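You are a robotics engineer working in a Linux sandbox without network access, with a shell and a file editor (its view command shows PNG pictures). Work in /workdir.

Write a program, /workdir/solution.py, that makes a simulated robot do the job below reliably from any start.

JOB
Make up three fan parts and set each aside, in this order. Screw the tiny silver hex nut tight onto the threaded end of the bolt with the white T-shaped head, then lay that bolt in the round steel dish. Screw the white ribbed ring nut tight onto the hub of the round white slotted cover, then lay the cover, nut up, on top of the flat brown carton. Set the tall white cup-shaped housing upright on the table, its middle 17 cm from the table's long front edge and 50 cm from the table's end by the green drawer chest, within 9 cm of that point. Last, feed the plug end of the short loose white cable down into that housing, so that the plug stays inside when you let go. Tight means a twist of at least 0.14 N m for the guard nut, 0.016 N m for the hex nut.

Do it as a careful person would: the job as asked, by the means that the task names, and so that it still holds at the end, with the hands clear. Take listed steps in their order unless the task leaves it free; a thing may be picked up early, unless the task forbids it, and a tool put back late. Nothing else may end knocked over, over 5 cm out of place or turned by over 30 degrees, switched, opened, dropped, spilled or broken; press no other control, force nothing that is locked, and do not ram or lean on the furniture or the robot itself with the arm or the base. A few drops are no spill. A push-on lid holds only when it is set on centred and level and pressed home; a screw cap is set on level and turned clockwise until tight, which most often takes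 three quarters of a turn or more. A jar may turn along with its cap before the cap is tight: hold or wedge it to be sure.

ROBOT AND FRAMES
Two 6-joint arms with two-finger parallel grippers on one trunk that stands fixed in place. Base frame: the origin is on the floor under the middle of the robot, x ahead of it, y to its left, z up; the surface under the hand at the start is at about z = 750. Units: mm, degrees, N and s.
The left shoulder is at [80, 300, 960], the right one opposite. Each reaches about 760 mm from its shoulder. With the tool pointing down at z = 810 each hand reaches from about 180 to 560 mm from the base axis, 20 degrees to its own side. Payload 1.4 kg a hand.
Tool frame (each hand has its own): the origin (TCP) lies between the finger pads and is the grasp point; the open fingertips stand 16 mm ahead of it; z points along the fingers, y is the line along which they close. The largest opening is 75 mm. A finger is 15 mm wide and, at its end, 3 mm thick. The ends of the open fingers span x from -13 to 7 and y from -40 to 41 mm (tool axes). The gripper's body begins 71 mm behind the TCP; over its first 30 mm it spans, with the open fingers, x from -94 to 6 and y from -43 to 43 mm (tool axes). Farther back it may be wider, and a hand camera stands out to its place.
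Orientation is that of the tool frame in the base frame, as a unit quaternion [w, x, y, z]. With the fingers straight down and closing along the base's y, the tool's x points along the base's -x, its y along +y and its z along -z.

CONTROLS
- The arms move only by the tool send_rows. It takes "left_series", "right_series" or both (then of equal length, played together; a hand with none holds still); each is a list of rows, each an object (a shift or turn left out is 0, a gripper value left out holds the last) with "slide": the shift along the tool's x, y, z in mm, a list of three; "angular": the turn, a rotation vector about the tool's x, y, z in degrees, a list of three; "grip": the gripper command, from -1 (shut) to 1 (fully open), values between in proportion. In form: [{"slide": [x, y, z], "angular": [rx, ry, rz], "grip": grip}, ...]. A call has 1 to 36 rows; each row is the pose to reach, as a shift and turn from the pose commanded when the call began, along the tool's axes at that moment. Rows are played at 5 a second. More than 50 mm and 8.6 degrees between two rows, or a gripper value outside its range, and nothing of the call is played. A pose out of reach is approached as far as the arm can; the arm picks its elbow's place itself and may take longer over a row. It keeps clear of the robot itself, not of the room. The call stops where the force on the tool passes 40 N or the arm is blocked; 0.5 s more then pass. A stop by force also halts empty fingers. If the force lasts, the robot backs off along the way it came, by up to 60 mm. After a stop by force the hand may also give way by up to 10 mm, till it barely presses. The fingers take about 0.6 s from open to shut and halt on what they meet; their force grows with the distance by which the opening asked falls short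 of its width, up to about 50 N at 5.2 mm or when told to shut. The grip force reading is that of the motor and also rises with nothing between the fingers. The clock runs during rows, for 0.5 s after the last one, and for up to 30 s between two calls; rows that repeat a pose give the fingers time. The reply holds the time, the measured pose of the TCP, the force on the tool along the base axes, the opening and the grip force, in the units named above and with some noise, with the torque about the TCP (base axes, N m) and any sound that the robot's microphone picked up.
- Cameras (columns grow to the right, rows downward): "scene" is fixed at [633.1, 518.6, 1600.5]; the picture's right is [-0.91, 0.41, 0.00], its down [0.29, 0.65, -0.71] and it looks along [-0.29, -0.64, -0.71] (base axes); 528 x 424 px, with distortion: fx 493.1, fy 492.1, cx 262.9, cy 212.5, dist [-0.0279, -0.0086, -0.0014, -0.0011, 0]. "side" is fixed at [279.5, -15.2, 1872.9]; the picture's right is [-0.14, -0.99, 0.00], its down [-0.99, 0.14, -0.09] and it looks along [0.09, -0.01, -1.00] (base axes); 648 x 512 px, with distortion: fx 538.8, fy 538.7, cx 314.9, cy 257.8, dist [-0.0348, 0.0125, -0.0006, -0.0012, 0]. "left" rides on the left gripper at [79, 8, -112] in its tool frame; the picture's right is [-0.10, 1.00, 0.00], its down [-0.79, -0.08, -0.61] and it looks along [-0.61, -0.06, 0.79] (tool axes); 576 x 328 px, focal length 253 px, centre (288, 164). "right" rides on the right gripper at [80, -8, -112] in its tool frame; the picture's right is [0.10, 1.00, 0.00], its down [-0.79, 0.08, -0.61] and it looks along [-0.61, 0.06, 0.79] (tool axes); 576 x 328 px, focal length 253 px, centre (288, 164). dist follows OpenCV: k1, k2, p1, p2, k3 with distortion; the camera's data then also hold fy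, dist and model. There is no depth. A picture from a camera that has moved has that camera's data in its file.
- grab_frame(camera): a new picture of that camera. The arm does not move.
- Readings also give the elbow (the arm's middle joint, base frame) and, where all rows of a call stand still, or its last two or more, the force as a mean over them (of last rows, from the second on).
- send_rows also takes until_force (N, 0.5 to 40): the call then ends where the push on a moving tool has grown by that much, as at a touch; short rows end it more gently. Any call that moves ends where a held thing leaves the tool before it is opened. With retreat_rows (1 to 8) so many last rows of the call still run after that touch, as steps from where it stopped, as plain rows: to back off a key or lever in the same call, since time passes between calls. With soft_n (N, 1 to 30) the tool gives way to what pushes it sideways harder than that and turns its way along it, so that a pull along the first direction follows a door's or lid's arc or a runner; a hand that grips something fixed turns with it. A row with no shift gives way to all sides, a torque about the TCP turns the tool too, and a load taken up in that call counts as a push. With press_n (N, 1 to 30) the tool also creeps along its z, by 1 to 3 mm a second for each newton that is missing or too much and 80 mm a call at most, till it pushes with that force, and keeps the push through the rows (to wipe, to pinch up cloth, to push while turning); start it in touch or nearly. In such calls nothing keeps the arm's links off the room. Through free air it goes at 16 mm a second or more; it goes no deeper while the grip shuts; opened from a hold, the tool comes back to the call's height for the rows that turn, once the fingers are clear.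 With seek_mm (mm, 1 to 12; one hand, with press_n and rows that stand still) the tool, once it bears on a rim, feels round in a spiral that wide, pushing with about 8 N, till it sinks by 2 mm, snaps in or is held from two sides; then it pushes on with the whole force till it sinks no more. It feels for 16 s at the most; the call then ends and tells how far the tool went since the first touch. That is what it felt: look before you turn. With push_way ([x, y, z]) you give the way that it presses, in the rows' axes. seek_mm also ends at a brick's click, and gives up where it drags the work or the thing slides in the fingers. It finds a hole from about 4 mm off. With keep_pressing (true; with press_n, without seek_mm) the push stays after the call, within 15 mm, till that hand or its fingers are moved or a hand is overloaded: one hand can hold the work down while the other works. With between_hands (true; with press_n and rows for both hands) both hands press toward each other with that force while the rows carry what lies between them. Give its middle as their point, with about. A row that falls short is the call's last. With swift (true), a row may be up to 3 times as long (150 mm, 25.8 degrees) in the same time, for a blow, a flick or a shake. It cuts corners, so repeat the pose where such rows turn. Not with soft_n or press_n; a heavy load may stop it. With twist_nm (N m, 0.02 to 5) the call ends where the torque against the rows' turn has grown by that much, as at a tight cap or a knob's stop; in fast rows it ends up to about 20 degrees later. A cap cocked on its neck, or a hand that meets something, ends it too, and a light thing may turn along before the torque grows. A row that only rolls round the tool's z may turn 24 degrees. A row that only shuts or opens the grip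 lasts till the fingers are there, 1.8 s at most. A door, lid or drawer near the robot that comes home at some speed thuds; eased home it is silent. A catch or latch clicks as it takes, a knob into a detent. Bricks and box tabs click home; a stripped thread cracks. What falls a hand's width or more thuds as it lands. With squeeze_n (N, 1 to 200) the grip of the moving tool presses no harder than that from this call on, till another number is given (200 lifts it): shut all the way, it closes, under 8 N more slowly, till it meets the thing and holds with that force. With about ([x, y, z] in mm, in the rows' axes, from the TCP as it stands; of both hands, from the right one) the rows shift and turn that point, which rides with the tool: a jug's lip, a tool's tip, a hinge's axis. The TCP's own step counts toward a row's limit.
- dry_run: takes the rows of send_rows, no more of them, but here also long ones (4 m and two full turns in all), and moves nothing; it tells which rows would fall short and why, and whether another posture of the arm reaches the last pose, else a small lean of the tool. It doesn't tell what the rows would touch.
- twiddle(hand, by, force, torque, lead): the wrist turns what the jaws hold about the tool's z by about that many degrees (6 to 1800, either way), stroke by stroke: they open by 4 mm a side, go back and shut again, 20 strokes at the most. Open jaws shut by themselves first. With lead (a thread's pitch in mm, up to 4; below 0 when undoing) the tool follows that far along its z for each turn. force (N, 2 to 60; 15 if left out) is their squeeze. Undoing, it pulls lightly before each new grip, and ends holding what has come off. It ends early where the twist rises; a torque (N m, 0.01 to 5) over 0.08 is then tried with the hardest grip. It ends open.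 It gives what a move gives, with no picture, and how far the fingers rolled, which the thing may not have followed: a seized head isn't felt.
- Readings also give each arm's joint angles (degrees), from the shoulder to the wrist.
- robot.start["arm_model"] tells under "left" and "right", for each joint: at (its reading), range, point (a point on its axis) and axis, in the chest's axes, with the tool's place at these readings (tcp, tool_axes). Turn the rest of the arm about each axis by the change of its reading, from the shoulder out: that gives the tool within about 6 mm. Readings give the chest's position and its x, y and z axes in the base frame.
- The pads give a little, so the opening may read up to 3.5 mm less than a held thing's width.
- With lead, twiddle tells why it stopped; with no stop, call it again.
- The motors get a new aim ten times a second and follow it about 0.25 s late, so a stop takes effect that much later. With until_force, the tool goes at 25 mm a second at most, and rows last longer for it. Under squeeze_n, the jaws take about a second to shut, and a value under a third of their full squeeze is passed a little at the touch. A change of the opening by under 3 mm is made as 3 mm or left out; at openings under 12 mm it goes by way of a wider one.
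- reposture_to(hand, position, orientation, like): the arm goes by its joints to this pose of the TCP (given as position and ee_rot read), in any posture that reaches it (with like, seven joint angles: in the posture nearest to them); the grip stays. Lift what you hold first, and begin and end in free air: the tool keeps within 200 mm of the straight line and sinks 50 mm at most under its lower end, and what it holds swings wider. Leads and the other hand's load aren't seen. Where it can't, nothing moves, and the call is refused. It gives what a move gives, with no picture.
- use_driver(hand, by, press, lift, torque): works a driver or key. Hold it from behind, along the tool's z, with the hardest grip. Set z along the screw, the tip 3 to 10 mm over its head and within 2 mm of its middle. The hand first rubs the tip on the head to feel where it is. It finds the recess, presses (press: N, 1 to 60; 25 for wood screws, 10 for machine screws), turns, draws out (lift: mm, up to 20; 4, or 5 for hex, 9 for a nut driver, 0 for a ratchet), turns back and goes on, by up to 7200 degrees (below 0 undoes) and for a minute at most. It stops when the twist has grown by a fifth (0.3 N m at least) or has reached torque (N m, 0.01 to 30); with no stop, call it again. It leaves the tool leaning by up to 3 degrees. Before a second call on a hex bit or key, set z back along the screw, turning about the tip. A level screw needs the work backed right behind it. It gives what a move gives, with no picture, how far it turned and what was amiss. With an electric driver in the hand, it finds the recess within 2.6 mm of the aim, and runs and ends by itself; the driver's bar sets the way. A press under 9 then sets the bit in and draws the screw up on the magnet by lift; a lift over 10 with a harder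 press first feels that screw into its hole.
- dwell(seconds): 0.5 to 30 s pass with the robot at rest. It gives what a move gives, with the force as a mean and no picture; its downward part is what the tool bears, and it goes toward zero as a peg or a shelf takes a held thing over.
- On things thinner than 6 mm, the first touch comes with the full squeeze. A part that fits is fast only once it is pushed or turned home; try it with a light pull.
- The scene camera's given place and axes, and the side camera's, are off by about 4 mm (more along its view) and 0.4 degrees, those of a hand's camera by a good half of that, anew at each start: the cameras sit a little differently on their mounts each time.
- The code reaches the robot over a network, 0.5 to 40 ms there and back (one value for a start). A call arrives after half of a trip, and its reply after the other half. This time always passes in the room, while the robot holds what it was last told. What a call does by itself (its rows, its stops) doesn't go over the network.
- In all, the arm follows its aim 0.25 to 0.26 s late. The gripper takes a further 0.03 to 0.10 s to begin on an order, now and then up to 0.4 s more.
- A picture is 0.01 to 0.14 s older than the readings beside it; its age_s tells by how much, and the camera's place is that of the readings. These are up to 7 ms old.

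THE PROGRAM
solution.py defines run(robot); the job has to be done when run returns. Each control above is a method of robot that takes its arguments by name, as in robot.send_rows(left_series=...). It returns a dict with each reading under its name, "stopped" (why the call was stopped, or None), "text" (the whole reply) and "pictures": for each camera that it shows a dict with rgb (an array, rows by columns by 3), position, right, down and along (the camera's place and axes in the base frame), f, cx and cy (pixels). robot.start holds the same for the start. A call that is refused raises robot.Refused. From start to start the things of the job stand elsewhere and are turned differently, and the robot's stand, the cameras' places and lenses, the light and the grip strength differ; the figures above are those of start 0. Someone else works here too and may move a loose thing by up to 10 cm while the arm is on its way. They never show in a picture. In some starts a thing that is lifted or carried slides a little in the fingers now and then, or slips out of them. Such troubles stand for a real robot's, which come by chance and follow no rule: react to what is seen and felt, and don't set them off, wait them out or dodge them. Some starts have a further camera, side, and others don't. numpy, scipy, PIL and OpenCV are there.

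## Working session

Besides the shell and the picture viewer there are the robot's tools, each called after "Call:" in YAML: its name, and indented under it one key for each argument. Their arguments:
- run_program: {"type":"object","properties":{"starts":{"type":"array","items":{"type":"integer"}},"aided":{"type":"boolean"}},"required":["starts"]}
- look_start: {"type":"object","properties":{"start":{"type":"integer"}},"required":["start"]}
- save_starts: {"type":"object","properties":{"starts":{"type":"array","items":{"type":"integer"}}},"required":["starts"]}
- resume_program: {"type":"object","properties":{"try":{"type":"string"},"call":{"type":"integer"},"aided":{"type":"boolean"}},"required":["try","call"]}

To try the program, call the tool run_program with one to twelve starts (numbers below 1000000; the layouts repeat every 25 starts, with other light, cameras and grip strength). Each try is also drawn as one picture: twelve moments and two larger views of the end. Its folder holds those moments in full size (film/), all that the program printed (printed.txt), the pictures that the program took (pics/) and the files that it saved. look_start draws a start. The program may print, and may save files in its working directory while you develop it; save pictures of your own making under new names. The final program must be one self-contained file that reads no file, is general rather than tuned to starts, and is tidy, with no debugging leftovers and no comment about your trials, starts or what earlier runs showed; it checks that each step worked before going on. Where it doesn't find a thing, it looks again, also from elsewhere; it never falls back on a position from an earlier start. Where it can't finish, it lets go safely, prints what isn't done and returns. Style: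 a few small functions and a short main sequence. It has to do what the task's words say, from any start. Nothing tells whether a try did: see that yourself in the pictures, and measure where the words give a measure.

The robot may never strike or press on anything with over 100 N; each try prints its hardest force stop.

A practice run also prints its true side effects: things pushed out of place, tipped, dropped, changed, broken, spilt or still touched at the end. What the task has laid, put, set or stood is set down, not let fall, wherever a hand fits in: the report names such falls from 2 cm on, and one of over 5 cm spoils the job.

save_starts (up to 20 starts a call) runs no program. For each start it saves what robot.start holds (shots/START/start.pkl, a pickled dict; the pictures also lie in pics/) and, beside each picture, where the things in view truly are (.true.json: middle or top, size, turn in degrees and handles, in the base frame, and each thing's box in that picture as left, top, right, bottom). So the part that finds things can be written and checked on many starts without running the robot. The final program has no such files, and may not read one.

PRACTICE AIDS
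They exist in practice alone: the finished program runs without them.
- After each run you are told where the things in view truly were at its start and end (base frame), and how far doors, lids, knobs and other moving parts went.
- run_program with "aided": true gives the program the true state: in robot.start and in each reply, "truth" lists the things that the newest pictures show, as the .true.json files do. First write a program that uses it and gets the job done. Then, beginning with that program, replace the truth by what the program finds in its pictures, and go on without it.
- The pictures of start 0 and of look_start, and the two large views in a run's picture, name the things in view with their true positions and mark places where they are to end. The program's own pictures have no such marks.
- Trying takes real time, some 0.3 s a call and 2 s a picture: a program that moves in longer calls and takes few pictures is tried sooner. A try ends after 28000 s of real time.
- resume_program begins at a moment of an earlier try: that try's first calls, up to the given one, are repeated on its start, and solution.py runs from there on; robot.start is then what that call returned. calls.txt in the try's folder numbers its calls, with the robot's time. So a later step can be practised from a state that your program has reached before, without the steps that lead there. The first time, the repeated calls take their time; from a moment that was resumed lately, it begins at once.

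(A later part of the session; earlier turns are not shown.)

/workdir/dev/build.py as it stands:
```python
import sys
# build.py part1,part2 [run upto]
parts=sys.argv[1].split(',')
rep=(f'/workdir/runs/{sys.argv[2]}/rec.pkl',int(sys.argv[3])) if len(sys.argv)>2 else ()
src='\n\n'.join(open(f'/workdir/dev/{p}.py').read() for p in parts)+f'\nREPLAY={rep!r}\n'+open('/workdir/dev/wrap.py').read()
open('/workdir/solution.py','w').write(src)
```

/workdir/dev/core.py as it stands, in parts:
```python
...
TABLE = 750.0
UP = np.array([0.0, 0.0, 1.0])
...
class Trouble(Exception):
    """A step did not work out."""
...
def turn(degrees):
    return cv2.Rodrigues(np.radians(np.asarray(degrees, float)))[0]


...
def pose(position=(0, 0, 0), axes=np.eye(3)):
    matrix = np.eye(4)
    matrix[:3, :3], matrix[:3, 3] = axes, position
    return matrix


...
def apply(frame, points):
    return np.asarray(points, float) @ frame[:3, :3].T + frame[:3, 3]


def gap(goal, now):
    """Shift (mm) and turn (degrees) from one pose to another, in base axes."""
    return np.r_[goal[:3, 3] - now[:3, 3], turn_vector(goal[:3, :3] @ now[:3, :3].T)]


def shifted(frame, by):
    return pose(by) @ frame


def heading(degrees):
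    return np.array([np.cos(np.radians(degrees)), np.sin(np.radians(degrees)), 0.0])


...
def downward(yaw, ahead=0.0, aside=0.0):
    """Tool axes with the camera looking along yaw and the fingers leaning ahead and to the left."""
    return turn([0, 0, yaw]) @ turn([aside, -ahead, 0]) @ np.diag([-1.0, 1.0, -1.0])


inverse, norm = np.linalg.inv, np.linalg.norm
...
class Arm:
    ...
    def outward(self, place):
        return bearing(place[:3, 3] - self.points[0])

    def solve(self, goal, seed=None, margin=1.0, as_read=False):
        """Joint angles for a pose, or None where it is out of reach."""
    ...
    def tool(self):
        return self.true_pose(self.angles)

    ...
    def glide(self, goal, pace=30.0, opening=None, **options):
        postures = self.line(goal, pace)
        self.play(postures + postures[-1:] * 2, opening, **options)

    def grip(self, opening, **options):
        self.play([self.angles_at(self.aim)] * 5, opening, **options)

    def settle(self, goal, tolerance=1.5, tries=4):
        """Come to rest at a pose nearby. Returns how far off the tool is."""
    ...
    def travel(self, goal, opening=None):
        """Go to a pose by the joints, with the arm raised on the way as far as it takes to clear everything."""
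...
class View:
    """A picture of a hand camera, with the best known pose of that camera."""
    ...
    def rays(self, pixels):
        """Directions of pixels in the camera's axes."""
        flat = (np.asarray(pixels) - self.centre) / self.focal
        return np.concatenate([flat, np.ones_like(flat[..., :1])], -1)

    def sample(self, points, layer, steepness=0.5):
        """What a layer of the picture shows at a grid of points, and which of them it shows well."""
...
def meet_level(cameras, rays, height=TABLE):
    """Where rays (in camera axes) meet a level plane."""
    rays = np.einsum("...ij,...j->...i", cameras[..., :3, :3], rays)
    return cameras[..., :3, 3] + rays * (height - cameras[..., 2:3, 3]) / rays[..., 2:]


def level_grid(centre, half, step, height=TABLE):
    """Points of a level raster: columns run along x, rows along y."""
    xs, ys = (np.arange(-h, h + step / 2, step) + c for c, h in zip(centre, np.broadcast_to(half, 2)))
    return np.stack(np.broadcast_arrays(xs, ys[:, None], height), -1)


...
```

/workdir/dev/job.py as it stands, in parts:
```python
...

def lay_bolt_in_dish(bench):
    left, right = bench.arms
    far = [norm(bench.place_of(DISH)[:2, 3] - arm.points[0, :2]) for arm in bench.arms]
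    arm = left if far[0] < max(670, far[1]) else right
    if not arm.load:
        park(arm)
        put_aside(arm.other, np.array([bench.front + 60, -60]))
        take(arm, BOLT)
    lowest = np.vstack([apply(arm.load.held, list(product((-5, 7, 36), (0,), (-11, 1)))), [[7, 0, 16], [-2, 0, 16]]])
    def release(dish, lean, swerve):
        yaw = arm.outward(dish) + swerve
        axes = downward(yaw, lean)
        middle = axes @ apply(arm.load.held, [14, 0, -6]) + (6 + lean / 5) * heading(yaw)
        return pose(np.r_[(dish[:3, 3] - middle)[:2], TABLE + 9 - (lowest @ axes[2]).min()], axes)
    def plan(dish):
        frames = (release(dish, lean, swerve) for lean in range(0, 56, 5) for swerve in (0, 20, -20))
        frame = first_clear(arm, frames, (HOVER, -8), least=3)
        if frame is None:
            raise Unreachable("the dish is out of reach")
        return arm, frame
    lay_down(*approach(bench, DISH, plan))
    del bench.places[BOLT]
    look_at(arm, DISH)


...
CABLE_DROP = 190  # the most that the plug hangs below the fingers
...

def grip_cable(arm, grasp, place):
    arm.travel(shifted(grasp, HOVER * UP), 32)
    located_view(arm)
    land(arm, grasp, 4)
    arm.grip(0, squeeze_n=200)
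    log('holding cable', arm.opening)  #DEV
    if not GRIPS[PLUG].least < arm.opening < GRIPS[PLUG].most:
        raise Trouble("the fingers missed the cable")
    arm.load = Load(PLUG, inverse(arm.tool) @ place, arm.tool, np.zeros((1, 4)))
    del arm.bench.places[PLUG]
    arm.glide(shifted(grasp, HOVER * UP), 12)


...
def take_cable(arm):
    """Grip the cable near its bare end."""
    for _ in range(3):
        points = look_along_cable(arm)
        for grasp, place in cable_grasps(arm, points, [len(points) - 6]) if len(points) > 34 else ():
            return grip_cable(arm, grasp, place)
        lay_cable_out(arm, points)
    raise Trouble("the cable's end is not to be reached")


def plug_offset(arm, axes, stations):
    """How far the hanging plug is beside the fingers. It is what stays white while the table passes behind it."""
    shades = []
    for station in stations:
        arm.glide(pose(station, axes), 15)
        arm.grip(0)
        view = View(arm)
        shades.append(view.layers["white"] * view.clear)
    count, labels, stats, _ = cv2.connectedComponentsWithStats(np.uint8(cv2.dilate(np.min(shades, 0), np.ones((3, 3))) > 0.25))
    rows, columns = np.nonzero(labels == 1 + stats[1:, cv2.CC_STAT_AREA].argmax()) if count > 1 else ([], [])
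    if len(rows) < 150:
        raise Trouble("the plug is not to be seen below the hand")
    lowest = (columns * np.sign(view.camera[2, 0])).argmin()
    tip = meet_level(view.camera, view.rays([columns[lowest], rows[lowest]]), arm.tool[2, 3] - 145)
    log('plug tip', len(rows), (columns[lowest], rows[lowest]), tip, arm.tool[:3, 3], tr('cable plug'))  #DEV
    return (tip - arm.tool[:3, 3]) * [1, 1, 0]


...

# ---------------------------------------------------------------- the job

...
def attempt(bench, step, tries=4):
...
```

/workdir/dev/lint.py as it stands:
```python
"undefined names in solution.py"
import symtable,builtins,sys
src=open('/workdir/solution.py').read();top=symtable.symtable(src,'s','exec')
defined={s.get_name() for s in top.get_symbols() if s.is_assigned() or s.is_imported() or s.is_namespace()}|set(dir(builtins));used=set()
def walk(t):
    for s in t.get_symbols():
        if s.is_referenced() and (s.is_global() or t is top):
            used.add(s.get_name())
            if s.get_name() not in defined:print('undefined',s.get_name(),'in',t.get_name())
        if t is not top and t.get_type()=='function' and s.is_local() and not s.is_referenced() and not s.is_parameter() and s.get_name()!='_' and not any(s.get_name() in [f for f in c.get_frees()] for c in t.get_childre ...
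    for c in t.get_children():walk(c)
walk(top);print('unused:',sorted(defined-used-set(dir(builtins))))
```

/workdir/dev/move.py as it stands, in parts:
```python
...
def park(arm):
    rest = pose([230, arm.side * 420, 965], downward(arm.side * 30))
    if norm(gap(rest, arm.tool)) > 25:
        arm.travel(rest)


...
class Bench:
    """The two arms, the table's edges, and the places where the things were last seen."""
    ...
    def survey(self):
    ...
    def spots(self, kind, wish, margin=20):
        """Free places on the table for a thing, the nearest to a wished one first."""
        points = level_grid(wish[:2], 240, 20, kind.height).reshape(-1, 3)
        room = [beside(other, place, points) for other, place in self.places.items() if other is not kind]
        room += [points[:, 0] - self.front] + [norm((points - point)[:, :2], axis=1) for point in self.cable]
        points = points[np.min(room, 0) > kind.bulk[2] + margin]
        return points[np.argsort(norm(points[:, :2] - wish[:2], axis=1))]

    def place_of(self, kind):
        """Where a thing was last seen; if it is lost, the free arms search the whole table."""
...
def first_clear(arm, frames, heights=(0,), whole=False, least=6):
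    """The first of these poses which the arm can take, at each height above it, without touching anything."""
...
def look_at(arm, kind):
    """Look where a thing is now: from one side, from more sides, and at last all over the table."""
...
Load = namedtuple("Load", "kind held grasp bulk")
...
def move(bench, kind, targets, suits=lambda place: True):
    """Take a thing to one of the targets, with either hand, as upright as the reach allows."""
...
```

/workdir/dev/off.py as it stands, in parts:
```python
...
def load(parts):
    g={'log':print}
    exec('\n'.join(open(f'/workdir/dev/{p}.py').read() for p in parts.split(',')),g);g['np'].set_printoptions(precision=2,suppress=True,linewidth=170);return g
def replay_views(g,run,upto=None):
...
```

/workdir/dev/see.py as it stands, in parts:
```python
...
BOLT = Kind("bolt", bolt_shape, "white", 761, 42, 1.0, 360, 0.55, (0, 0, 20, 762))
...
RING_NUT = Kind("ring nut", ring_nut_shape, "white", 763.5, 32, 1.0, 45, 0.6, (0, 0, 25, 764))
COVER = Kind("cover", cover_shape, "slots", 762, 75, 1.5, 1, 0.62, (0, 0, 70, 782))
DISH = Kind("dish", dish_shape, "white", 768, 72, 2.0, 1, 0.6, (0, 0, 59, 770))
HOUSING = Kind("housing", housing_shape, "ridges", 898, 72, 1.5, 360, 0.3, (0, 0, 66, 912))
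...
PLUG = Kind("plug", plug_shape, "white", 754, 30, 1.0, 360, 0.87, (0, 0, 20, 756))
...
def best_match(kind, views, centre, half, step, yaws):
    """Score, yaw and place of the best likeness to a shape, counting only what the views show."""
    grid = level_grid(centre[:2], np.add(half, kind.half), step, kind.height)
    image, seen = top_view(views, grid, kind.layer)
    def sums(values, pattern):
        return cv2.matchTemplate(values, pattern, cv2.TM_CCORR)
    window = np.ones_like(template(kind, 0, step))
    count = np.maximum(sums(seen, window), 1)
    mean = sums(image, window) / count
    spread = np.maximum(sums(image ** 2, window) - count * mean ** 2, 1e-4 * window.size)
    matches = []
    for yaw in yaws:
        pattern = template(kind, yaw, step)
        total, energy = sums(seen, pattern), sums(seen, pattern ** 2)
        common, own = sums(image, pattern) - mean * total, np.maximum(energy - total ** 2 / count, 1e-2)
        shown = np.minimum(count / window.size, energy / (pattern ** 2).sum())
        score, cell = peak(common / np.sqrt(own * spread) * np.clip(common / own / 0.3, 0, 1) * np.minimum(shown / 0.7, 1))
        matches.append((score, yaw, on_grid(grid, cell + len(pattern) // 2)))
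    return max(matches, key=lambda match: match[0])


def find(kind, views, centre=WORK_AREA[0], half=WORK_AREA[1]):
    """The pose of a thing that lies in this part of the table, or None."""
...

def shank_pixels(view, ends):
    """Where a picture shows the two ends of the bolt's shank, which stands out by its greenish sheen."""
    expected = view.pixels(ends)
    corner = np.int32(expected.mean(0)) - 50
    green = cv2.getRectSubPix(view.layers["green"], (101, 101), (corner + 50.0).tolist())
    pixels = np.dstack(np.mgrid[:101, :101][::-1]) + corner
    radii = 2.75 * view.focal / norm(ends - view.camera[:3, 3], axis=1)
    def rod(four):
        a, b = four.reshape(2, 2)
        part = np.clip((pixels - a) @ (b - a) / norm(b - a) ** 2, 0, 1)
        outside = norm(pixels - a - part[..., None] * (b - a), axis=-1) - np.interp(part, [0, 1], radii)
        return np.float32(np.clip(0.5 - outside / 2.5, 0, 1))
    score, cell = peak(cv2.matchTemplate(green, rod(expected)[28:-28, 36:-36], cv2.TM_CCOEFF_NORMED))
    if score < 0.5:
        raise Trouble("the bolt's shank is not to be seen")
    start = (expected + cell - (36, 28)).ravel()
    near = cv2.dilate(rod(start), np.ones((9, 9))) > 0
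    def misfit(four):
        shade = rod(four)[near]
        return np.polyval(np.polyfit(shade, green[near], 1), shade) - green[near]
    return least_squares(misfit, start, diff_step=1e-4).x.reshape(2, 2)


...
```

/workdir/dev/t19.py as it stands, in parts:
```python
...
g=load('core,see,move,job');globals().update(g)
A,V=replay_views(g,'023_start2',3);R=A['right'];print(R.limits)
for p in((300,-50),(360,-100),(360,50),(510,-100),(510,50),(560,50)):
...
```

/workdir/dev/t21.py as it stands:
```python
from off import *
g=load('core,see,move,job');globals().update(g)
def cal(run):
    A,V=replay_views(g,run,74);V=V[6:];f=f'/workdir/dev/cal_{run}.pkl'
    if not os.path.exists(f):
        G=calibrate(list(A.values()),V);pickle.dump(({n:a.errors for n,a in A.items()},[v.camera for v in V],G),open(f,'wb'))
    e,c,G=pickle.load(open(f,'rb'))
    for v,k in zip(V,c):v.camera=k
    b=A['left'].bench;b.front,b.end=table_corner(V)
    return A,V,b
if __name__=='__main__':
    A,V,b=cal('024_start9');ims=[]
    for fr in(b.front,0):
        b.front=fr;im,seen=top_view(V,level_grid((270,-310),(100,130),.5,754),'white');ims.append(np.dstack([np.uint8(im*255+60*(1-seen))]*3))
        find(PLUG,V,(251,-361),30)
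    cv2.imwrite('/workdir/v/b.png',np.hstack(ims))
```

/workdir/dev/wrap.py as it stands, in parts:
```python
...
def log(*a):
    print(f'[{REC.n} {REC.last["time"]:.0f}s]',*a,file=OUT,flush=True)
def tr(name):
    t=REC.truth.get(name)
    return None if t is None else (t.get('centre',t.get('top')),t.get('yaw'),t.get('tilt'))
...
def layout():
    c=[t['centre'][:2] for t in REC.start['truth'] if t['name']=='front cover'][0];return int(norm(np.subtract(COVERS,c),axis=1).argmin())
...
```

View /workdir/v/a.png

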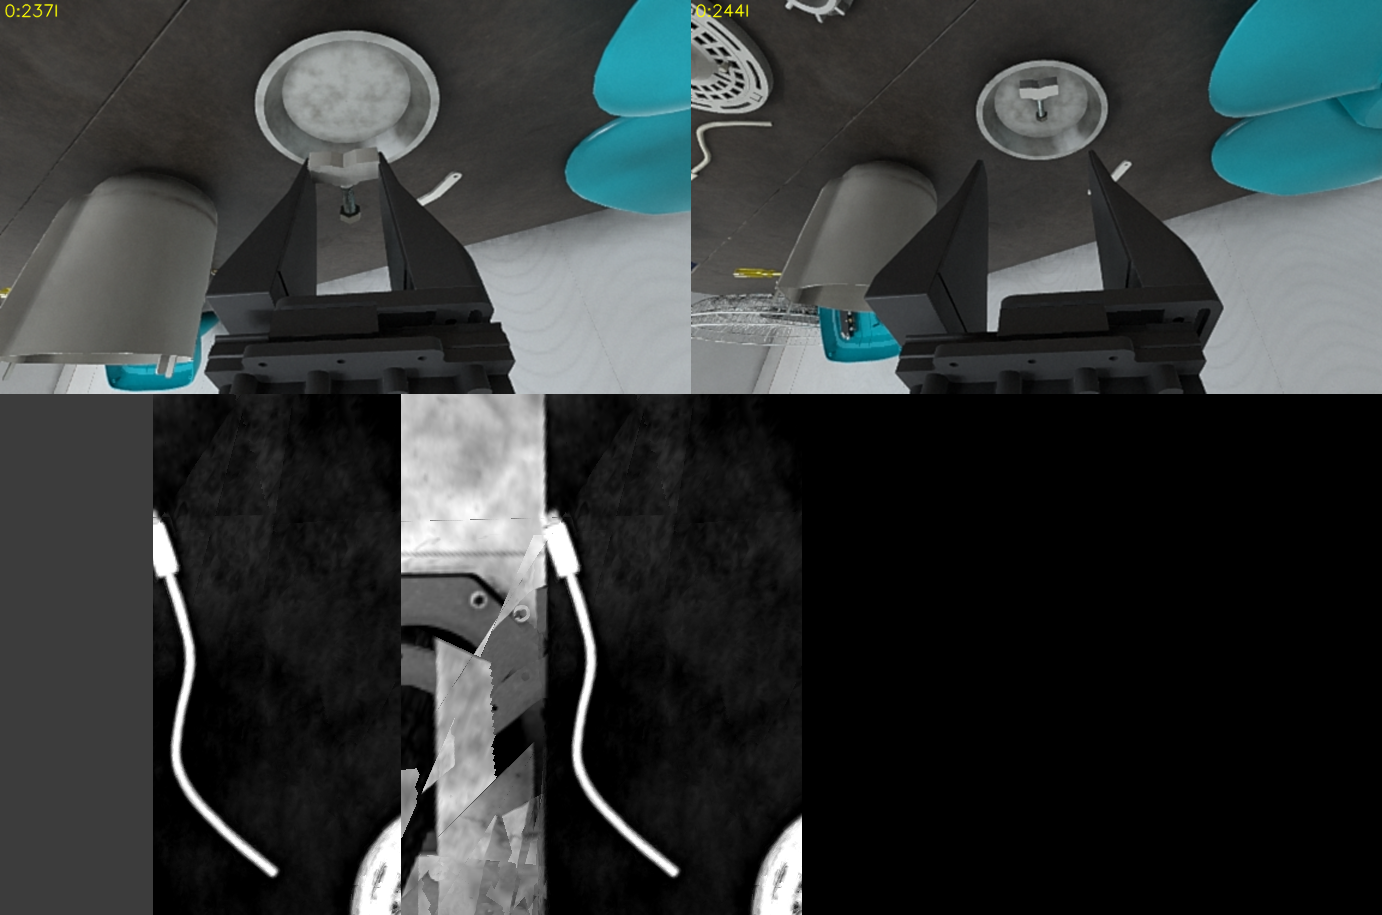

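```bash
cd /workdir/dev; python3 - <<'E'
s=open('see.py').read()
s=s.replace("shown = np.minimum(count / window.size, energy / (pattern ** 2).sum())","shown = np.minimum(count / window.size + 0.2, energy / (pattern ** 2).sum())")
s=s.replace('''def shank_pixels(''','''def contrast_in_dish(view, dish):
    """How much the brightness varies on the dish's floor: an empty floor is even."""
    grid = level_grid(dish[:2, 3], 32, 1, TABLE + 5)
    shade = view.sample(grid, "shade")[0][norm(grid[..., :2] - dish[:2, 3], axis=2) < 30]
    return np.ptp(np.percentile(shade, [1, 99]))


def shank_pixels(''')
open('see.py','w').write(s)
s=open('job.py').read()
a=s.index('def plug_offset');b=s.index('# ---------------------------------------------------------------- the job')
s=s[:a]+'''def dangling(arm, point, lean, roll):
    """The hand's pose at a point, rolled so that its camera sees what hangs from the fingers."""
    return pose(point, downward(arm.outward(pose(point)), lean) @ turn([0, 0, roll]))


def hanging_plug(arm, frames):
    """Where the plug's tip hangs, in the tool's axes. The cable is what stays white while the table passes behind it."""
    shades = []
    for frame in frames:
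        arm.travel(frame)
        arm.grip(0)
        view = View(arm)
        shades.append(view.layers["white"] * view.clear)
    count, labels, stats, _ = cv2.connectedComponentsWithStats(np.uint8(cv2.dilate(np.min(shades, 0), np.ones((3, 3))) > 0.25))
    rows, columns = np.nonzero(labels == 1 + stats[1:, cv2.CC_STAT_AREA].argmax()) if count > 1 else ([], [])
    if len(rows) < 150:
        raise Trouble("the plug is not to be seen below the hand")
    lowest = (columns * view.camera[2, 0]).argmin()
    tip = meet_level(view.camera, view.rays([columns[lowest], rows[lowest]]), arm.tool[2, 3] - 145)
    log('plug tip', len(rows), (columns[lowest], rows[lowest]), tip, arm.tool[:3, 3], tr('cable plug'))  #DEV
    return apply(inverse(arm.tool), tip)


def feed_cable(bench):
    arm = bench.right
    park(bench.left)
    take_cable(arm)
    top, roll = np.r_[bench.places[HOUSING][:2, 3], HOUSING.bulk[3] + CABLE_DROP], np.copysign(90, arm.angles[5])
    farthest = top + 55 * heading(arm.outward(pose(top)))
    lean = next((lean for lean in range(28, 66, 6) if arm.solve(dangling(arm, farthest, lean, roll)) is not None), 66)
    stations = [(bench.front + x, bench.end - y, top[2]) for x, y in ((110, 790), (70, 750), (110, 700))]
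    tip = hanging_plug(arm, [dangling(arm, station, lean, roll) for station in stations])
    axes = dangling(arm, top, lean, roll)[:3, :3]
    offset = axes @ tip * [1, 1, 0]
    arm.glide(pose(top - offset, axes), 12)
    arm.grip(0)
    View(arm); arm.robot.grab_frame(camera='scene'); log('over', lean, top, tr('cable plug'), tr('motor cowl'))  #DEV
    arm.glide(pose(top - offset - 110 * UP, axes), 6)
    View(arm); log('in', tr('cable plug'))  #DEV
    lows = (pose(np.r_[(top - offset / 4)[:2], z], axes) for z in range(885, 940, 10))
    arm.glide(first_clear(arm, lows), 6)
    View(arm); log('low', arm.tool[:3, 3], arm.opening, tr('cable plug'))  #DEV
    arm.grip(30)
    arm.load = None
    arm.glide(pose(top - 100 * UP, axes), 10)
    View(arm); log('free', tr('cable plug'), tr('white cable'))  #DEV
    arm.glide(pose(top - 30 * UP, axes), 10)
    View(arm); arm.robot.grab_frame(camera='scene')  #DEV
    park(arm)


'''+s[b:]
s=s.replace('''    arm.load = Load(PLUG, inverse(arm.tool) @ place, arm.tool, np.zeros((1, 4)))''','''    arm.load = Load(PLUG, inverse(arm.tool) @ place, arm.tool, np.zeros((1, 4)))''')
s=s.replace('''            return grip_cable(arm, grasp, place)
''','''            grip_cable(arm, grasp, place)
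            return arm.glide(shifted(grasp, 150 * UP), 15) if arm.solve(shifted(grasp, 150 * UP)) is not None else None
''')
open('job.py','w').write(s)
E
cat > t22.py <<'E'
from t21 import *
A,V,b=cal('024_start9');find(PLUG,V)
for run in['024_start0','024_start5','024_start7','024_start9','023_start2','023_start12']:
    A,V,b=cal(run);d=find(DISH,V);g['log']=lambda *a:0
    print(run,[round(float(contrast_in_dish(v,d)),2) for v in V if v.sample(level_grid(d[:2,3],50,10),'shade')[1].all()])
    if run=='024_start0':
        e=A['left'].errors
        A2,V2=replay_views(g,run)
        for v in V2[-2:]:d2=find(DISH,[v],d[:2,3]);print(contrast_in_dish(v,d2))
E
python3 t22.py
```

```text
plug [ 249.7  -363.44  754.  ] 71.5 0.98
dish [546.29  -4.09 768.  ] 0 0.92
024_start0 [0.24, 0.24, 0.22, 0.2, 0.22, 0.18]
0.213537902832031
1.1812119293212886
024_start5 [0.21, 0.19, 0.2, 0.19, 0.2, 0.22, 0.22, 0.2]
024_start7 [0.2, 0.18, 0.2, 0.21, 0.2, 0.21, 0.19, 0.21, 0.21, 0.17]
024_start9 [0.21, 0.2, 0.21, 0.21, 0.21, 0.22, 0.23, 0.22, 0.21]
023_start2 [0.22, 0.22, 0.23, 0.19, 0.2, 0.2, 0.21, 0.19]
023_start12 [0.19, 0.19, 0.18, 0.2, 0.17, 0.18, 0.18]
```

```bash
cd /workdir/dev; python3 - <<'E'
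s=open('job.py').read()
s=s.replace('''            grip_cable(arm, grasp, place)
            return arm.glide(shifted(grasp, 150 * UP), 15) if arm.solve(shifted(grasp, 150 * UP)) is not None else None
''','''            return grip_cable(arm, grasp, place)
''')
s=s.replace('''def lay_bolt_in_dish(bench):
    left, right = bench.arms
    far = [norm(bench.place_of(DISH)[:2, 3] - arm.points[0, :2]) for arm in bench.arms]
    arm = left if far[0] < max(670, far[1]) else right
    if not arm.load:
''','''def bolt_in_dish(arm):
    dish = look_at(arm, DISH)
    log('contrast', contrast_in_dish(View(arm), dish))  #DEV
    return contrast_in_dish(View(arm), dish) > 0.45


def lay_bolt_in_dish(bench):
    left, right = bench.arms
    far = [norm(bench.place_of(DISH)[:2, 3] - arm.points[0, :2]) for arm in bench.arms]
    arm = left if far[0] < max(670, far[1]) else right
    if not left.load and bolt_in_dish(arm):
        return
    if not arm.load:
''')
s=s.replace('''    del bench.places[BOLT]
    look_at(arm, DISH)
''','''    if not bolt_in_dish(arm):
        raise Trouble("the bolt is not to be seen in the dish")
''')
open('job.py','w').write(s)
E
cat > x2.py <<'E'
def run(robot):
    b=Bench(robot);b.survey();n=layout();log('layout',n)
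    if n==10:
        R=b.right
        try:R.glide(shifted(R.tool,[60,60,-30]),until_force=0.6)
        except Trouble as t:log('stop',t,R.tool[:3,3])
        for a in b.arms:
            g=pose([300,a.side*300,900],downward(0));a.travel(g);log('anchored',gap(g,a.tool),a.reply['text'][:200]);log(a.settle(g));park(a)
    if n in(0,14,19,4):
        if attempt(b,fit_hex_nut,2):attempt(b,lay_bolt_in_dish,2)
        log(tr('hex nut'),tr('wing bolt'),tr('steel screw dish'))
    else:
        if COVER in b.places and norm(b.places[COVER][:2,3]-[b.front+170,b.end-500])<400:attempt(b,lay_cover_on_carton,2)
        move(b,RING_NUT,b.spots(RING_NUT,np.array([b.front+50,b.end-400]))[:12:4])
        if attempt(b,stand_housing,2):attempt(b,feed_cable,1)
E
python3 build.py core,see,move,job,x2; python3 lint.py
```

```text
unused local errors in cameras
unused local k in call
unused: ['fit_ring_nut', 'os', 'time', 'zlib']
```

Call:
run_program:
  starts: [14,3,9,10,19]
  aided: true

```text
start 14: the program ran to its end; ended at 607 s after 253 calls; force stops 0; side effects: none; picture: runs/025_start14/film.png
truly, at the start (base frame, mm): wing bolt middle [360.0, 141.0, 755.0], turned 0.0 degrees; steel screw dish top [620.0, 100.0, 751.0], turned -90.0 degrees; front cover middle [390.0, -73.0, 765.0], turned -5.0 degrees; flat carton middle [400.0, 290.0, 775.0], turned 0.0 degrees; motor cowl middle [596.0, -122.0, 831.0], turned -150.0 degrees; table's front leaf top [360.0, 70.0, 750.0], turned -90.0 degrees; cable plug middle [279.0, -210.0, 753.0], turned 116.0 degrees; crank wheel middle [359.0, -432.0, 785.0], turned to 0.0 degrees (shut 0.0, open 360.0); fan motor middle [363.0, -473.0, 789.0], turned -90.0 degrees; pliers middle [351.0, 462.0,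 758.0], turned 0.0 degrees; insulating tape middle [540.0, 410.0, 759.0], turned -90.0 degrees; white motor lead middle [330.0, -504.0, 762.0]; yellow motor lead middle [328.0, -503.0, 758.0]; white cable middle [226.0, -129.0, 743.0]; guard nut middle [440.0, 50.0, 757.0], turned -90.0 degrees; motor shaft middle [400.0, -584.0, 789.0], turned to -0.1 degrees (shut 0.0, open 360.0)
truly, at the end (base frame, mm): wing bolt middle [610.0, 103.0, 757.0], turned 72.0 degrees; steel screw dish top [620.0, 100.0, 751.0], turned -90.0 degrees; front cover middle [390.0, -73.0, 765.0], turned -5.0 degrees; flat carton middle [400.0, 290.0, 775.0], turned 0.0 degrees; motor cowl middle [596.0, -122.0, 831.0], turned -150.0 degrees; table's front leaf top [360.0, 70.0, 750.0], turned -90.0 degrees; cable plug middle [279.0, -210.0, 753.0], turned 116.0 degrees; steel screw dish middle [620.0, 100.0, 760.0], turned -90.0 degrees; hex nut middle [626.0, 98.0, 757.0], turned 72.0 degrees; guard nut middle [440.0, 50.0, 757.0], turned -90.0 degrees; crank wheel middle [359.0, -432.0, 785.0], turned to 0.0 degrees (shut 0.0, open 360.0); white motor lead middle [330.0, -504.0, 762.0]; yellow motor lead middle [328.0, -503.0, 758.0]; blue motor lead middle [330.0, -509.0, 754.0]; fan motor middle [363.0, -473.0, 789.0], turned -90.0 degrees; swing link middle [778.0, 96.0, 751.0], turned -65.0 degrees
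truly, parts that move: crank wheel turns from 0 (shut) to 360 (open) degrees: 0 at the start, 0 to 0 on the way, 0 at the end; motor shaft turns from 0 (shut) to 360 (open) degrees: -0.1 at the start, -0.1 to -0.1 on the way, -0.1 at the end

start 3: the program ran to its end; ended at 342 s after 163 calls; force stops 0; side effects: none; picture: runs/025_start3/film.png
truly, at the start (base frame, mm): wing bolt middle [410.0, 141.0, 755.0], turned 0.0 degrees; steel screw dish top [670.0, 100.0, 751.0], turned -90.0 degrees; front cover middle [350.0, -72.0, 765.0], turned 107.0 degrees; flat carton middle [450.0, 290.0, 775.0], turned 0.0 degrees; motor cowl middle [646.0, -122.0, 831.0], turned -150.0 degrees; table's front leaf top [410.0, 70.0, 750.0], turned -90.0 degrees; cable plug middle [322.0, -183.0, 756.0], turned -132.0 degrees; crank wheel middle [409.0, -432.0, 785.0], turned to 0.0 degrees (shut 0.0, open 360.0); pliers middle [401.0, 462.0, 758.0], turned 0.0 degrees; fan motor middle [413.0, -473.0, 789.0], turned -90.0 degrees; white cable middle [261.0, -248.0, 720.0]; white motor lead middle [380.0, -504.0, 762.0]; yellow motor lead middle [378.0, -503.0, 758.0]; red motor lead middle [388.0, -506.0, 758.0]; blue motor lead middle [380.0, -509.0, 754.0]; insulating tape middle [590.0, 410.0, 759.0], turned -90.0 degrees
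truly, at the end (base frame, mm): wing bolt middle [410.0, 141.0, 755.0], turned 0.0 degrees; steel screw dish top [670.0, 100.0, 751.0], turned -90.0 degrees; front cover middle [439.0, 294.0, 815.0], turned 119.0 degrees; flat carton middle [450.0, 290.0, 775.0], turned 0.0 degrees; motor cowl middle [492.0, 46.0, 831.0], turned -130.0 degrees; table's front leaf top [410.0, 70.0, 750.0], turned -90.0 degrees; cable plug middle [322.0, -183.0, 756.0], turned -132.0 degrees; guard nut middle [333.0, 141.0, 757.0], turned -170.0 degrees; hex nut middle [410.0, 30.0, 753.0], turned -90.0 degrees; pliers middle [401.0, 462.0, 758.0], turned 0.0 degrees; insulating tape middle [590.0, 410.0, 759.0], turned -90.0 degrees; steel screw dish middle [670.0, 100.0, 760.0], turned -90.0 degrees
truly, parts that move: crank wheel turns from 0 (shut) to 360 (open) degrees: 0 at the start, 0 to 0 on the way, 0 at the end; motor shaft turns from 0 (shut) to 360 (open) degrees: -0.1 at the start, -0.1 to -0.1 on the way, -0.1 at the end
feed_cable: the cable is out of reach

start 9: the program ran to its end; ended at 317 s after 158 calls; force stops 0; side effects: none; picture: runs/025_start9/film.png
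truly, at the start (base frame, mm): wing bolt middle [360.0, 91.0, 755.0], turned 0.0 degrees; steel screw dish top [620.0, 50.0, 751.0], turned -90.0 degrees; front cover middle [410.0, -181.0, 765.0], turned -1.0 degrees; flat carton middle [400.0, 240.0, 775.0], turned 0.0 degrees; motor cowl middle [596.0, -172.0, 831.0], turned -150.0 degrees; table's front leaf top [360.0, 20.0, 750.0], turned -90.0 degrees; cable plug middle [248.0, -369.0, 753.0], turned 72.0 degrees; pliers middle [351.0, 412.0, 758.0], turned 0.0 degrees; white cable middle [268.0, -273.0, 752.0]; crank wheel middle [359.0, -482.0, 785.0], turned to 0.0 degrees (shut 0.0, open 360.0); insulating tape middle [540.0, 360.0, 759.0], turned -90.0 degrees; fan motor middle [363.0, -523.0, 789.0], turned -90.0 degrees; white motor lead middle [330.0, -554.0, 762.0]; yellow motor lead middle [328.0, -553.0, 758.0]; paint brush middle [610.0, 455.0, 757.0], turned 7.0 degrees; hex nut middle [360.0, -20.0, 753.0], turned -90.0 degrees
truly, at the end (base frame, mm): wing bolt middle [360.0, 91.0, 755.0], turned 0.0 degrees; steel screw dish top [620.0, 50.0, 751.0], turned -90.0 degrees; front cover middle [327.0, 234.0, 814.0], turned 47.0 degrees; flat carton middle [400.0, 240.0, 775.0], turned 0.0 degrees; motor cowl middle [447.0, -12.0, 831.0], turned -133.0 degrees; table's front leaf top [360.0, 20.0, 750.0], turned -90.0 degrees; cable plug middle [370.0, -339.0, 757.0], turned 165.0 degrees; crank wheel middle [359.0, -482.0, 785.0], turned to 0.0 degrees (shut 0.0, open 360.0); white cable middle [303.0, -293.0, 759.0]; pliers middle [351.0, 412.0, 758.0], turned 0.0 degrees; white motor lead middle [330.0, -554.0, 762.0]; yellow motor lead middle [328.0, -553.0, 758.0]; fan motor middle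 [363.0, -523.0, 789.0], turned -90.0 degrees; blue motor lead middle [330.0, -559.0, 754.0]; motor shaft middle [400.0, -634.0, 789.0], turned to -0.1 degrees (shut 0.0, open 360.0); insulating tape middle [540.0, 360.0, 759.0], turned -90.0 degrees
truly, parts that move: crank wheel turns from 0 (shut) to 360 (open) degrees: 0 at the start, 0 to 0 on the way, 0 at the end; motor shaft turns from 0 (shut) to 360 (open) degrees: -0.1 at the start, -0.1 to -0.1 on the way, -0.1 at the end
feed_cable: the right arm can't reach [ 408. -328. 1102.]

start 10: the program ran to its end; ended at 259 s after 124 calls; force stops 0; side effects: none; picture: runs/025_start10/film.png
truly, at the start (base frame, mm): wing bolt middle [360.0, 41.0, 755.0], turned 0.0 degrees; steel screw dish top [620.0, 0.0, 751.0], turned -90.0 degrees; front cover middle [313.0, -215.0, 765.0], turned -103.0 degrees; flat carton middle [400.0, 190.0, 775.0], turned 0.0 degrees; motor cowl middle [596.0, -222.0, 831.0], turned -150.0 degrees; table's front leaf top [360.0, -30.0, 750.0], turned -90.0 degrees; cable plug middle [444.0, -388.0, 753.0], turned 104.0 degrees; white cable middle [410.0, -296.0, 752.0]; pliers middle [351.0, 362.0, 758.0], turned 0.0 degrees; insulating tape middle [540.0, 310.0, 759.0], turned -90.0 degrees; crank wheel middle [359.0, -532.0, 785.0], turned to 0.0 degrees (shut 0.0, open 360.0); hex nut middle [360.0, -70.0, 753.0], turned -90.0 degrees; paint brush middle [610.0, 405.0, 757.0], turned 7.0 degrees; guard nut middle [440.0, -50.0, 757.0], turned -90.0 degrees; fan motor middle [363.0, -573.0, 789.0], turned -90.0 degrees; swing knob middle [667.0, -489.0, 758.0], turned -113.0 degrees
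truly, at the end (base frame, mm): wing bolt middle [360.0, 41.0, 755.0], turned 0.0 degrees; steel screw dish top [620.0, 0.0, 751.0], turned -90.0 degrees; front cover middle [313.0, -215.0, 765.0], turned -103.0 degrees; flat carton middle [400.0, 190.0, 775.0], turned 0.0 degrees; motor cowl middle [596.0, -222.0, 831.0], turned -150.0 degrees; table's front leaf top [360.0, -30.0, 750.0], turned -90.0 degrees; cable plug middle [444.0, -388.0, 753.0], turned 104.0 degrees; guard nut middle [440.0, -50.0, 757.0], turned -90.0 degrees; hex nut middle [360.0, -70.0, 753.0], turned -90.0 degrees; steel screw dish middle [620.0, 0.0, 760.0], turned -90.0 degrees; white cable middle [410.0, -296.0, 752.0]; pliers middle [351.0, 362.0, 758.0], turned 0.0 degrees; swing link middle [778.0, -4.0, 751.0], turned -65.0 degrees; insulating tape middle [540.0, 310.0, 759.0], turned -90.0 degrees; fan propeller middle [764.0, 248.0, 776.0], turned -50.0 degrees
truly, parts that move: crank wheel turns from 0 (shut) to 360 (open) degrees: 0 at the start, 0 to 0 on the way, 0 at the end; motor shaft turns from 0 (shut) to 360 (open) degrees: -0.1 at the start, -0.1 to -0.1 on the way, -0.1 at the end
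lay_cover_on_carton: the fingers missed the cover
lay_cover_on_carton: the fingers missed the cover

start 19: the program ran to its end; ended at 602 s after 254 calls; force stops 0; side effects: none; picture: runs/025_start19/film.png
truly, at the start (base frame, mm): wing bolt middle [360.0, 91.0, 755.0], turned 0.0 degrees; steel screw dish top [620.0, 50.0, 751.0], turned -90.0 degrees; front cover middle [408.0, -130.0, 765.0], turned 92.0 degrees; flat carton middle [400.0, 240.0, 775.0], turned 0.0 degrees; motor cowl middle [596.0, -172.0, 831.0], turned -150.0 degrees; table's front leaf top [360.0, 20.0, 750.0], turned -90.0 degrees; cable plug middle [468.0, -284.0, 753.0], turned -118.0 degrees; white cable middle [432.0, -376.0, 752.0]; pliers middle [351.0, 412.0, 758.0], turned 0.0 degrees; insulating tape middle [540.0, 360.0, 759.0], turned -90.0 degrees; crank wheel middle [359.0, -482.0, 785.0], turned to 0.0 degrees (shut 0.0, open 360.0); fan motor middle [363.0, -523.0, 789.0], turned -90.0 degrees; paint brush middle [610.0, 455.0, 757.0], turned 7.0 degrees; hex nut middle [360.0, -20.0, 753.0], turned -90.0 degrees; swing knob middle [667.0, -439.0, 758.0], turned -113.0 degrees; guard nut middle [440.0, 0.0, 757.0], turned -90.0 degrees
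truly, at the end (base frame, mm): wing bolt middle [614.0, 52.0, 757.0], turned 66.0 degrees; steel screw dish top [620.0, 50.0, 751.0], turned -90.0 degrees; front cover middle [408.0, -130.0, 765.0], turned 92.0 degrees; flat carton middle [400.0, 240.0, 775.0], turned 0.0 degrees; motor cowl middle [596.0, -172.0, 831.0], turned -150.0 degrees; table's front leaf top [360.0, 20.0, 750.0], turned -90.0 degrees; cable plug middle [468.0, -284.0, 753.0], turned -118.0 degrees; guard nut middle [440.0, 0.0, 757.0], turned -90.0 degrees; steel screw dish middle [620.0, 50.0, 760.0], turned -90.0 degrees; hex nut middle [630.0, 45.0, 757.0], turned -115.0 degrees; crank wheel middle [359.0, -482.0, 785.0], turned to 0.0 degrees (shut 0.0, open 360.0); white motor lead middle [330.0, -554.0, 762.0]; yellow motor lead middle [328.0, -553.0, 758.0]; fan motor middle [363.0, -523.0, 789.0], turned -90.0 degrees; white cable middle [432.0, -376.0, 752.0]; insulating tape middle [540.0, 360.0, 759.0], turned -90.0 degrees
truly, parts that move: crank wheel turns from 0 (shut) to 360 (open) degrees: 0 at the start, 0 to 0 on the way, 0 at the end; motor shaft turns from 0 (shut) to 360 (open) degrees: -0.1 at the start, -0.1 to -0.1 on the way, -0.1 at the end
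```

```bash
cd /workdir/runs; f(){ sed 's/\.0,/,/g;s/\.0\]/]/g' | cut -c1-${1:-130}; }; echo == 10; tail -n +11 025_start10/out.txt | grep -v '^left\|^right\|^time' | f 170; for s in 3 9; do echo == $s; tail -14 025_start$s/out.txt | grep -v located| f; done; for s in 14 19; do echo == $s; grep -v 's\]      \|located' 025_start$s/out.txt | tail -8 | f; done
```

```text
== 10
[75 155s] stop stopped in row 1 (right hand): the force on the tool changed by as much as was asked; the commanded pose now lies on the row's line, as far along as the to
[77 158s] anchored [-1.14 -1.01 -2.6  -0.21  0.28  0.42] time: 157.9
le
[78 161s] 0.5321644503228636
[81 166s] anchored [-1.04  0.48 -2.05  0.02  0.28 -0.08] time: 166.5
[82 170s] 0.8220206973441861
[85 175s] located 260 [ 1.14 -0.09  0.62 -0.03  0.03  0.18]
[85 175s] carton [383.63 188.43 800.  ] 0.0 0.92
[88 183s] located 59 [ 1.87  0.07  2.08  0.08 -0.04 -0.14]
[88 183s] cover [ 318.34 -207.61  762.  ] 0 0.81
[93 191s] landed [  1.59  -0.01 -18.04]
[94 193s] holding cover 0.0
[94 193s] TROUBLE lay_cover_on_carton the fingers missed the cover
[102 207s] located 256 [-0.07 -0.67  0.7   0.    0.02  0.06]
[102 207s] carton [382.26 188.62 800.  ] 0.0 0.91
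[105 215s] located 111 [ 0.1   0.12  0.49 -0.06  0.02 -0.1 ]
[105 215s] cover [ 325.28 -204.45  762.  ] 0 0.75
[110 228s] landed [ -1.58  -0.61 -22.39]
[111 230s] holding cover 0.0
[111 230s] TROUBLE lay_cover_on_carton the fingers missed the cover
[118 244s] located 146 [-1.56 -2.46  0.69 -0.03  0.12 -0.04]
[118 244s] ring nut [436.5  -51.56 763.5 ] 0.0 0.8
[123 257s] landed [ -2.36  -0.58 -28.03]
[124 259s] holding ring nut 0.0
[124 259s] Traceback (most recent call last):
  File "solution.py", line 1477, in run
    try: _main(REC)
         ~~~~~^^^^^
  File "solution.py", line 1433, in run
    move(b,RING_NUT,b.spots(RING_NUT,np.array([b.front+50,b.end-400]))[:12:4])
    ~~~~^^^^^^^^^^^^^^^^^^^^^^^^^^^^^^^^^^^^^^^^^^^^^^^^^^^^^^^^^^^^^^^^^^^^^^
  File "solution.py", line 944, in move
    pick_up(arm, kind, grasp)
    ~~~~~~~^^^^^^^^^^^^^^^^^^
  File "solution.py", line 881, in pick_up
    raise Trouble(f"the fingers missed the {kind.name}")
<run_path>.Trouble: the fingers missed the ring nut

== 3
[153 321s] plug [271.73 340.15 754.  ] 271.5 0.89
[157 332s] cable 1 [[272.13 325.16 752.  ]]
[157 332s] TROUBLE feed_cable the cable is out of reach
== 9
[122 252s] set down housing [ 0.87 -0.56  0.64 -0.46 -0.19 -0.14] [1.7 2.  4. ]
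[127 259s] housing [452.04  -7.55 898.  ] 233.0 0.6
[129 264s] plug [ 251.31 -362.4   754.  ] 73.0 0.98
[133 270s] cable 35 [[ 308.62 -199.69  752.  ]]
[138 282s] landed [-0.05  0.22 -0.96]
[139 284s] holding cable 2.5
[149 298s] plug tip 46986 (np.int64(225), np.int64(221)) [486.1  251.71 952.85] [ 350.74 -212.32 1097.85] ([376, -260, 950], 111, 
[149 298s] TROUBLE feed_cable the right arm can't reach [ 408. -328. 1102.]
[154 309s] set down plug [-2.27  0.28  0.97  0.14  0.71 -0.15] [-2.7 -0.1  6.8]
== 14
[227 559s] regrip 1980 10.0 [-1.24 -0.28  4.51] ([323, -136, 886], -5, 18) ([320, -131, 870], 32, 18)
[236 578s] regrip 2010 10.3 [-1.1  -1.76  5.03] ([323, -135, 885], -9, 18) ([320, -131, 869], 31, 18)
[241 585s] done ([319, -137, 886], -18, 18) ([317, -132, 869], 30, 18)
[244 594s] dish [617.32 102.52 768.  ] 0 0.88
[246 599s] set down bolt [-0.89  2.29  1.27 -0.08  0.67  0.28] [-3.1  0.9  0.9]
[251 606s] dish [617.83 102.28 768.  ] 0 0.86
[252 606s] contrast 1.0112063121795654
[253 606s] ([626, 98, 757], 72, 90) ([610, 103, 757], 72, 90) ([620, 100, 760], -90, 0)
== 19
[223 545s] regrip 1980 9.9 [1.71 0.82 6.46] ([326, -135, 888], -8, 18) ([323, -131, 872], 33, 18)
[237 572s] regrip 2085 11.2 [ 2.38 -0.    7.57] ([324, -137, 890], -90, 18) ([321, -133, 874], 33, 18)
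[242 580s] done ([323, -138, 891], -91, 18) ([320, -134, 875], 32, 18)
[245 589s] dish [636.46  47.05 768.  ] 0 0.86
[247 594s] set down bolt [-0.88  1.61  0.21  0.12  0.5   0.2 ] [-0.7  1.5  1.4]
[252 601s] dish [636.44  47.12 768.  ] 0 0.85
[253 601s] contrast 1.2561426544189458
[254 601s] ([630, 45, 757], -115, 91) ([614, 52, 757], 66, 91) ([620, 50, 760], -90, 0)
```

```bash
cd /workdir/dev; python3 - <<'E'
from off import *
g=load('core,see,move,job');globals().update(g)
st,calls=pickle.load(open('/workdir/runs/025_start10/rec.pkl','rb'))
print(calls[74][2]['stopped'])
for i in range(74,100):
    n,k,d=calls[i]
    if n=='grab_frame':continue
    print(i+1,n,[x for x in k if x!='rows'],len(k.get('left_series',k.get('right_series',[]))),d['time'],d['left_position'],d['right_position'],d['right_ft_force'],d['stopped'] and d['stopped'][:30],[x[:150] for x in d['text'].split('\n') if not x.startswith(('left','right','time','chest'))])
E
grep plug ../runs/025_start3/out.txt; python3 pics.py 025_start9:-5 cols=3 zoom=0.8
```

```text
stopped in row 1 (right hand): the force on the tool changed by as much as was asked; the commanded pose now lies on the row's line, as far along as the tool got
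75 send_rows ['right_series', 'until_force'] 5 155.1 [231.9, 421.7, 966.5] [229.2, -420.6, 969.7] [0.4, 2.0, 0.0] stopped in row 1 (right hand): ["stopped in row 1 (right hand): the force on the tool changed by as much as was asked; the commanded pose now lies on the row's line, as far along as t"]
76 send_rows ['left_series'] 8 157.2 [303.4, 304.7, 906.9] [229.2, -420.6, 969.7] [0.1, -0.2, 0.0] None []
77 reposture_to ['hand', 'position', 'orientation', 'like'] 0 157.9 [302.3, 304.7, 905.8] [229.2, -420.5, 969.7] [0.3, 0.2, 0.7] None []
78 send_rows ['left_series'] 14 161.3 [300.7, 303.6, 903.0] [229.2, -420.6, 969.7] [0.7, -0.7, 1.0] None []
79 send_rows ['left_series'] 8 163.4 [235.6, 418.1, 964.7] [229.2, -420.5, 969.7] [0.5, 0.8, 0.3] None []
80 send_rows ['right_series'] 9 165.8 [235.7, 418.2, 964.9] [301.5, -301.7, 906.8] [-0.3, -0.1, 1.8] None []
81 reposture_to ['hand', 'position', 'orientation', 'like'] 0 166.5 [235.7, 418.2, 964.9] [300.6, -300.7, 904.6] [3.2, -1.6, 1.7] None []
82 send_rows ['right_series'] 14 169.8 [235.8, 418.3, 965.0] [299.2, -300.1, 901.7] [0.7, 0.1, 0.4] None []
83 send_rows ['right_series'] 9 172.2 [235.9, 418.3, 965.1] [231.6, -426.9, 962.8] [0.5, 1.9, -1.9] None []
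84 send_rows ['left_series'] 11 175.0 [244.9, 243.9, 1022.3] [231.7, -427.0, 963.0] [0.5, 0.6, -2.1] None []
86 send_rows ['left_series'] 11 179.9 [235.9, 416.8, 969.0] [231.9, -427.1, 963.2] [0.0, 0.1, -1.9] None []
87 send_rows ['right_series'] 12 182.8 [236.0, 416.9, 969.1] [308.4, -206.5, 855.9] [2.4, -0.5, -0.3] None []
89 send_rows ['right_series'] 5 185.0 [236.1, 417.0, 969.2] [307.1, -207.4, 854.3] [1.0, 0.0, -0.7] None []
90 send_rows ['right_series'] 6 186.3 [236.1, 417.0, 969.2] [310.8, -205.3, 816.7] [-0.1, -0.1, 1.6] None []
91 send_rows ['right_series'] 14 187.1 [236.1, 417.0, 969.2] [310.7, -205.3, 816.6] [-0.1, -0.7, 3.1] None []
92 send_rows ['right_series'] 14 190.4 [236.2, 417.1, 969.3] [308.7, -204.8, 812.5] [-1.2, -1.1, -1.3] None []
93 send_rows ['right_series'] 7 191.3 [236.2, 417.2, 969.3] [308.7, -204.7, 812.5] [-2.0, -0.7, -1.6] None []
94 send_rows ['right_series', 'squeeze_n'] 5 193.3 [236.3, 417.2, 969.4] [308.9, -204.6, 812.7] [-0.1, -0.2, -0.2] None []
95 send_rows ['right_series'] 5 195.0 [236.3, 417.3, 969.4] [309.5, -205.6, 813.0] [1.2, 1.3, -1.2] None []
96 send_rows ['right_series'] 7 196.9 [236.3, 417.3, 969.4] [284.0, -212.6, 854.9] [2.0, -0.3, -2.4] None []
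97 send_rows ['left_series'] 5 198.5 [236.2, 417.2, 969.7] [284.0, -212.6, 855.0] [2.2, -0.4, -1.1] None []
98 send_rows ['left_series'] 5 200.0 [235.7, 416.4, 993.2] [284.0, -212.5, 855.0] [1.7, -0.1, -1.4] None []
99 send_rows ['right_series'] 12 202.9 [235.8, 416.5, 993.3] [234.5, -423.9, 993.0] [-1.8, 2.7, -1.6] None []
100 send_rows ['right_series'] 5 204.5 [235.8, 416.5, 993.3] [234.6, -424.0, 993.1] [-1.4, 1.5, -2.8] None []
[74 125s] plug [ 348.67 -555.32  754.  ] -3.0 0.87
[130 272s] plug [ 448.9  -603.69  754.  ] 263.0 0.76
[132 275s] plug [ 448.27 -603.26  754.  ] 267.0 0.7
[134 280s] plug [ 396.45 -532.15  754.  ] 8.5 0.61
[153 321s] plug [271.73 340.15 754.  ] 271.5 0.89
```

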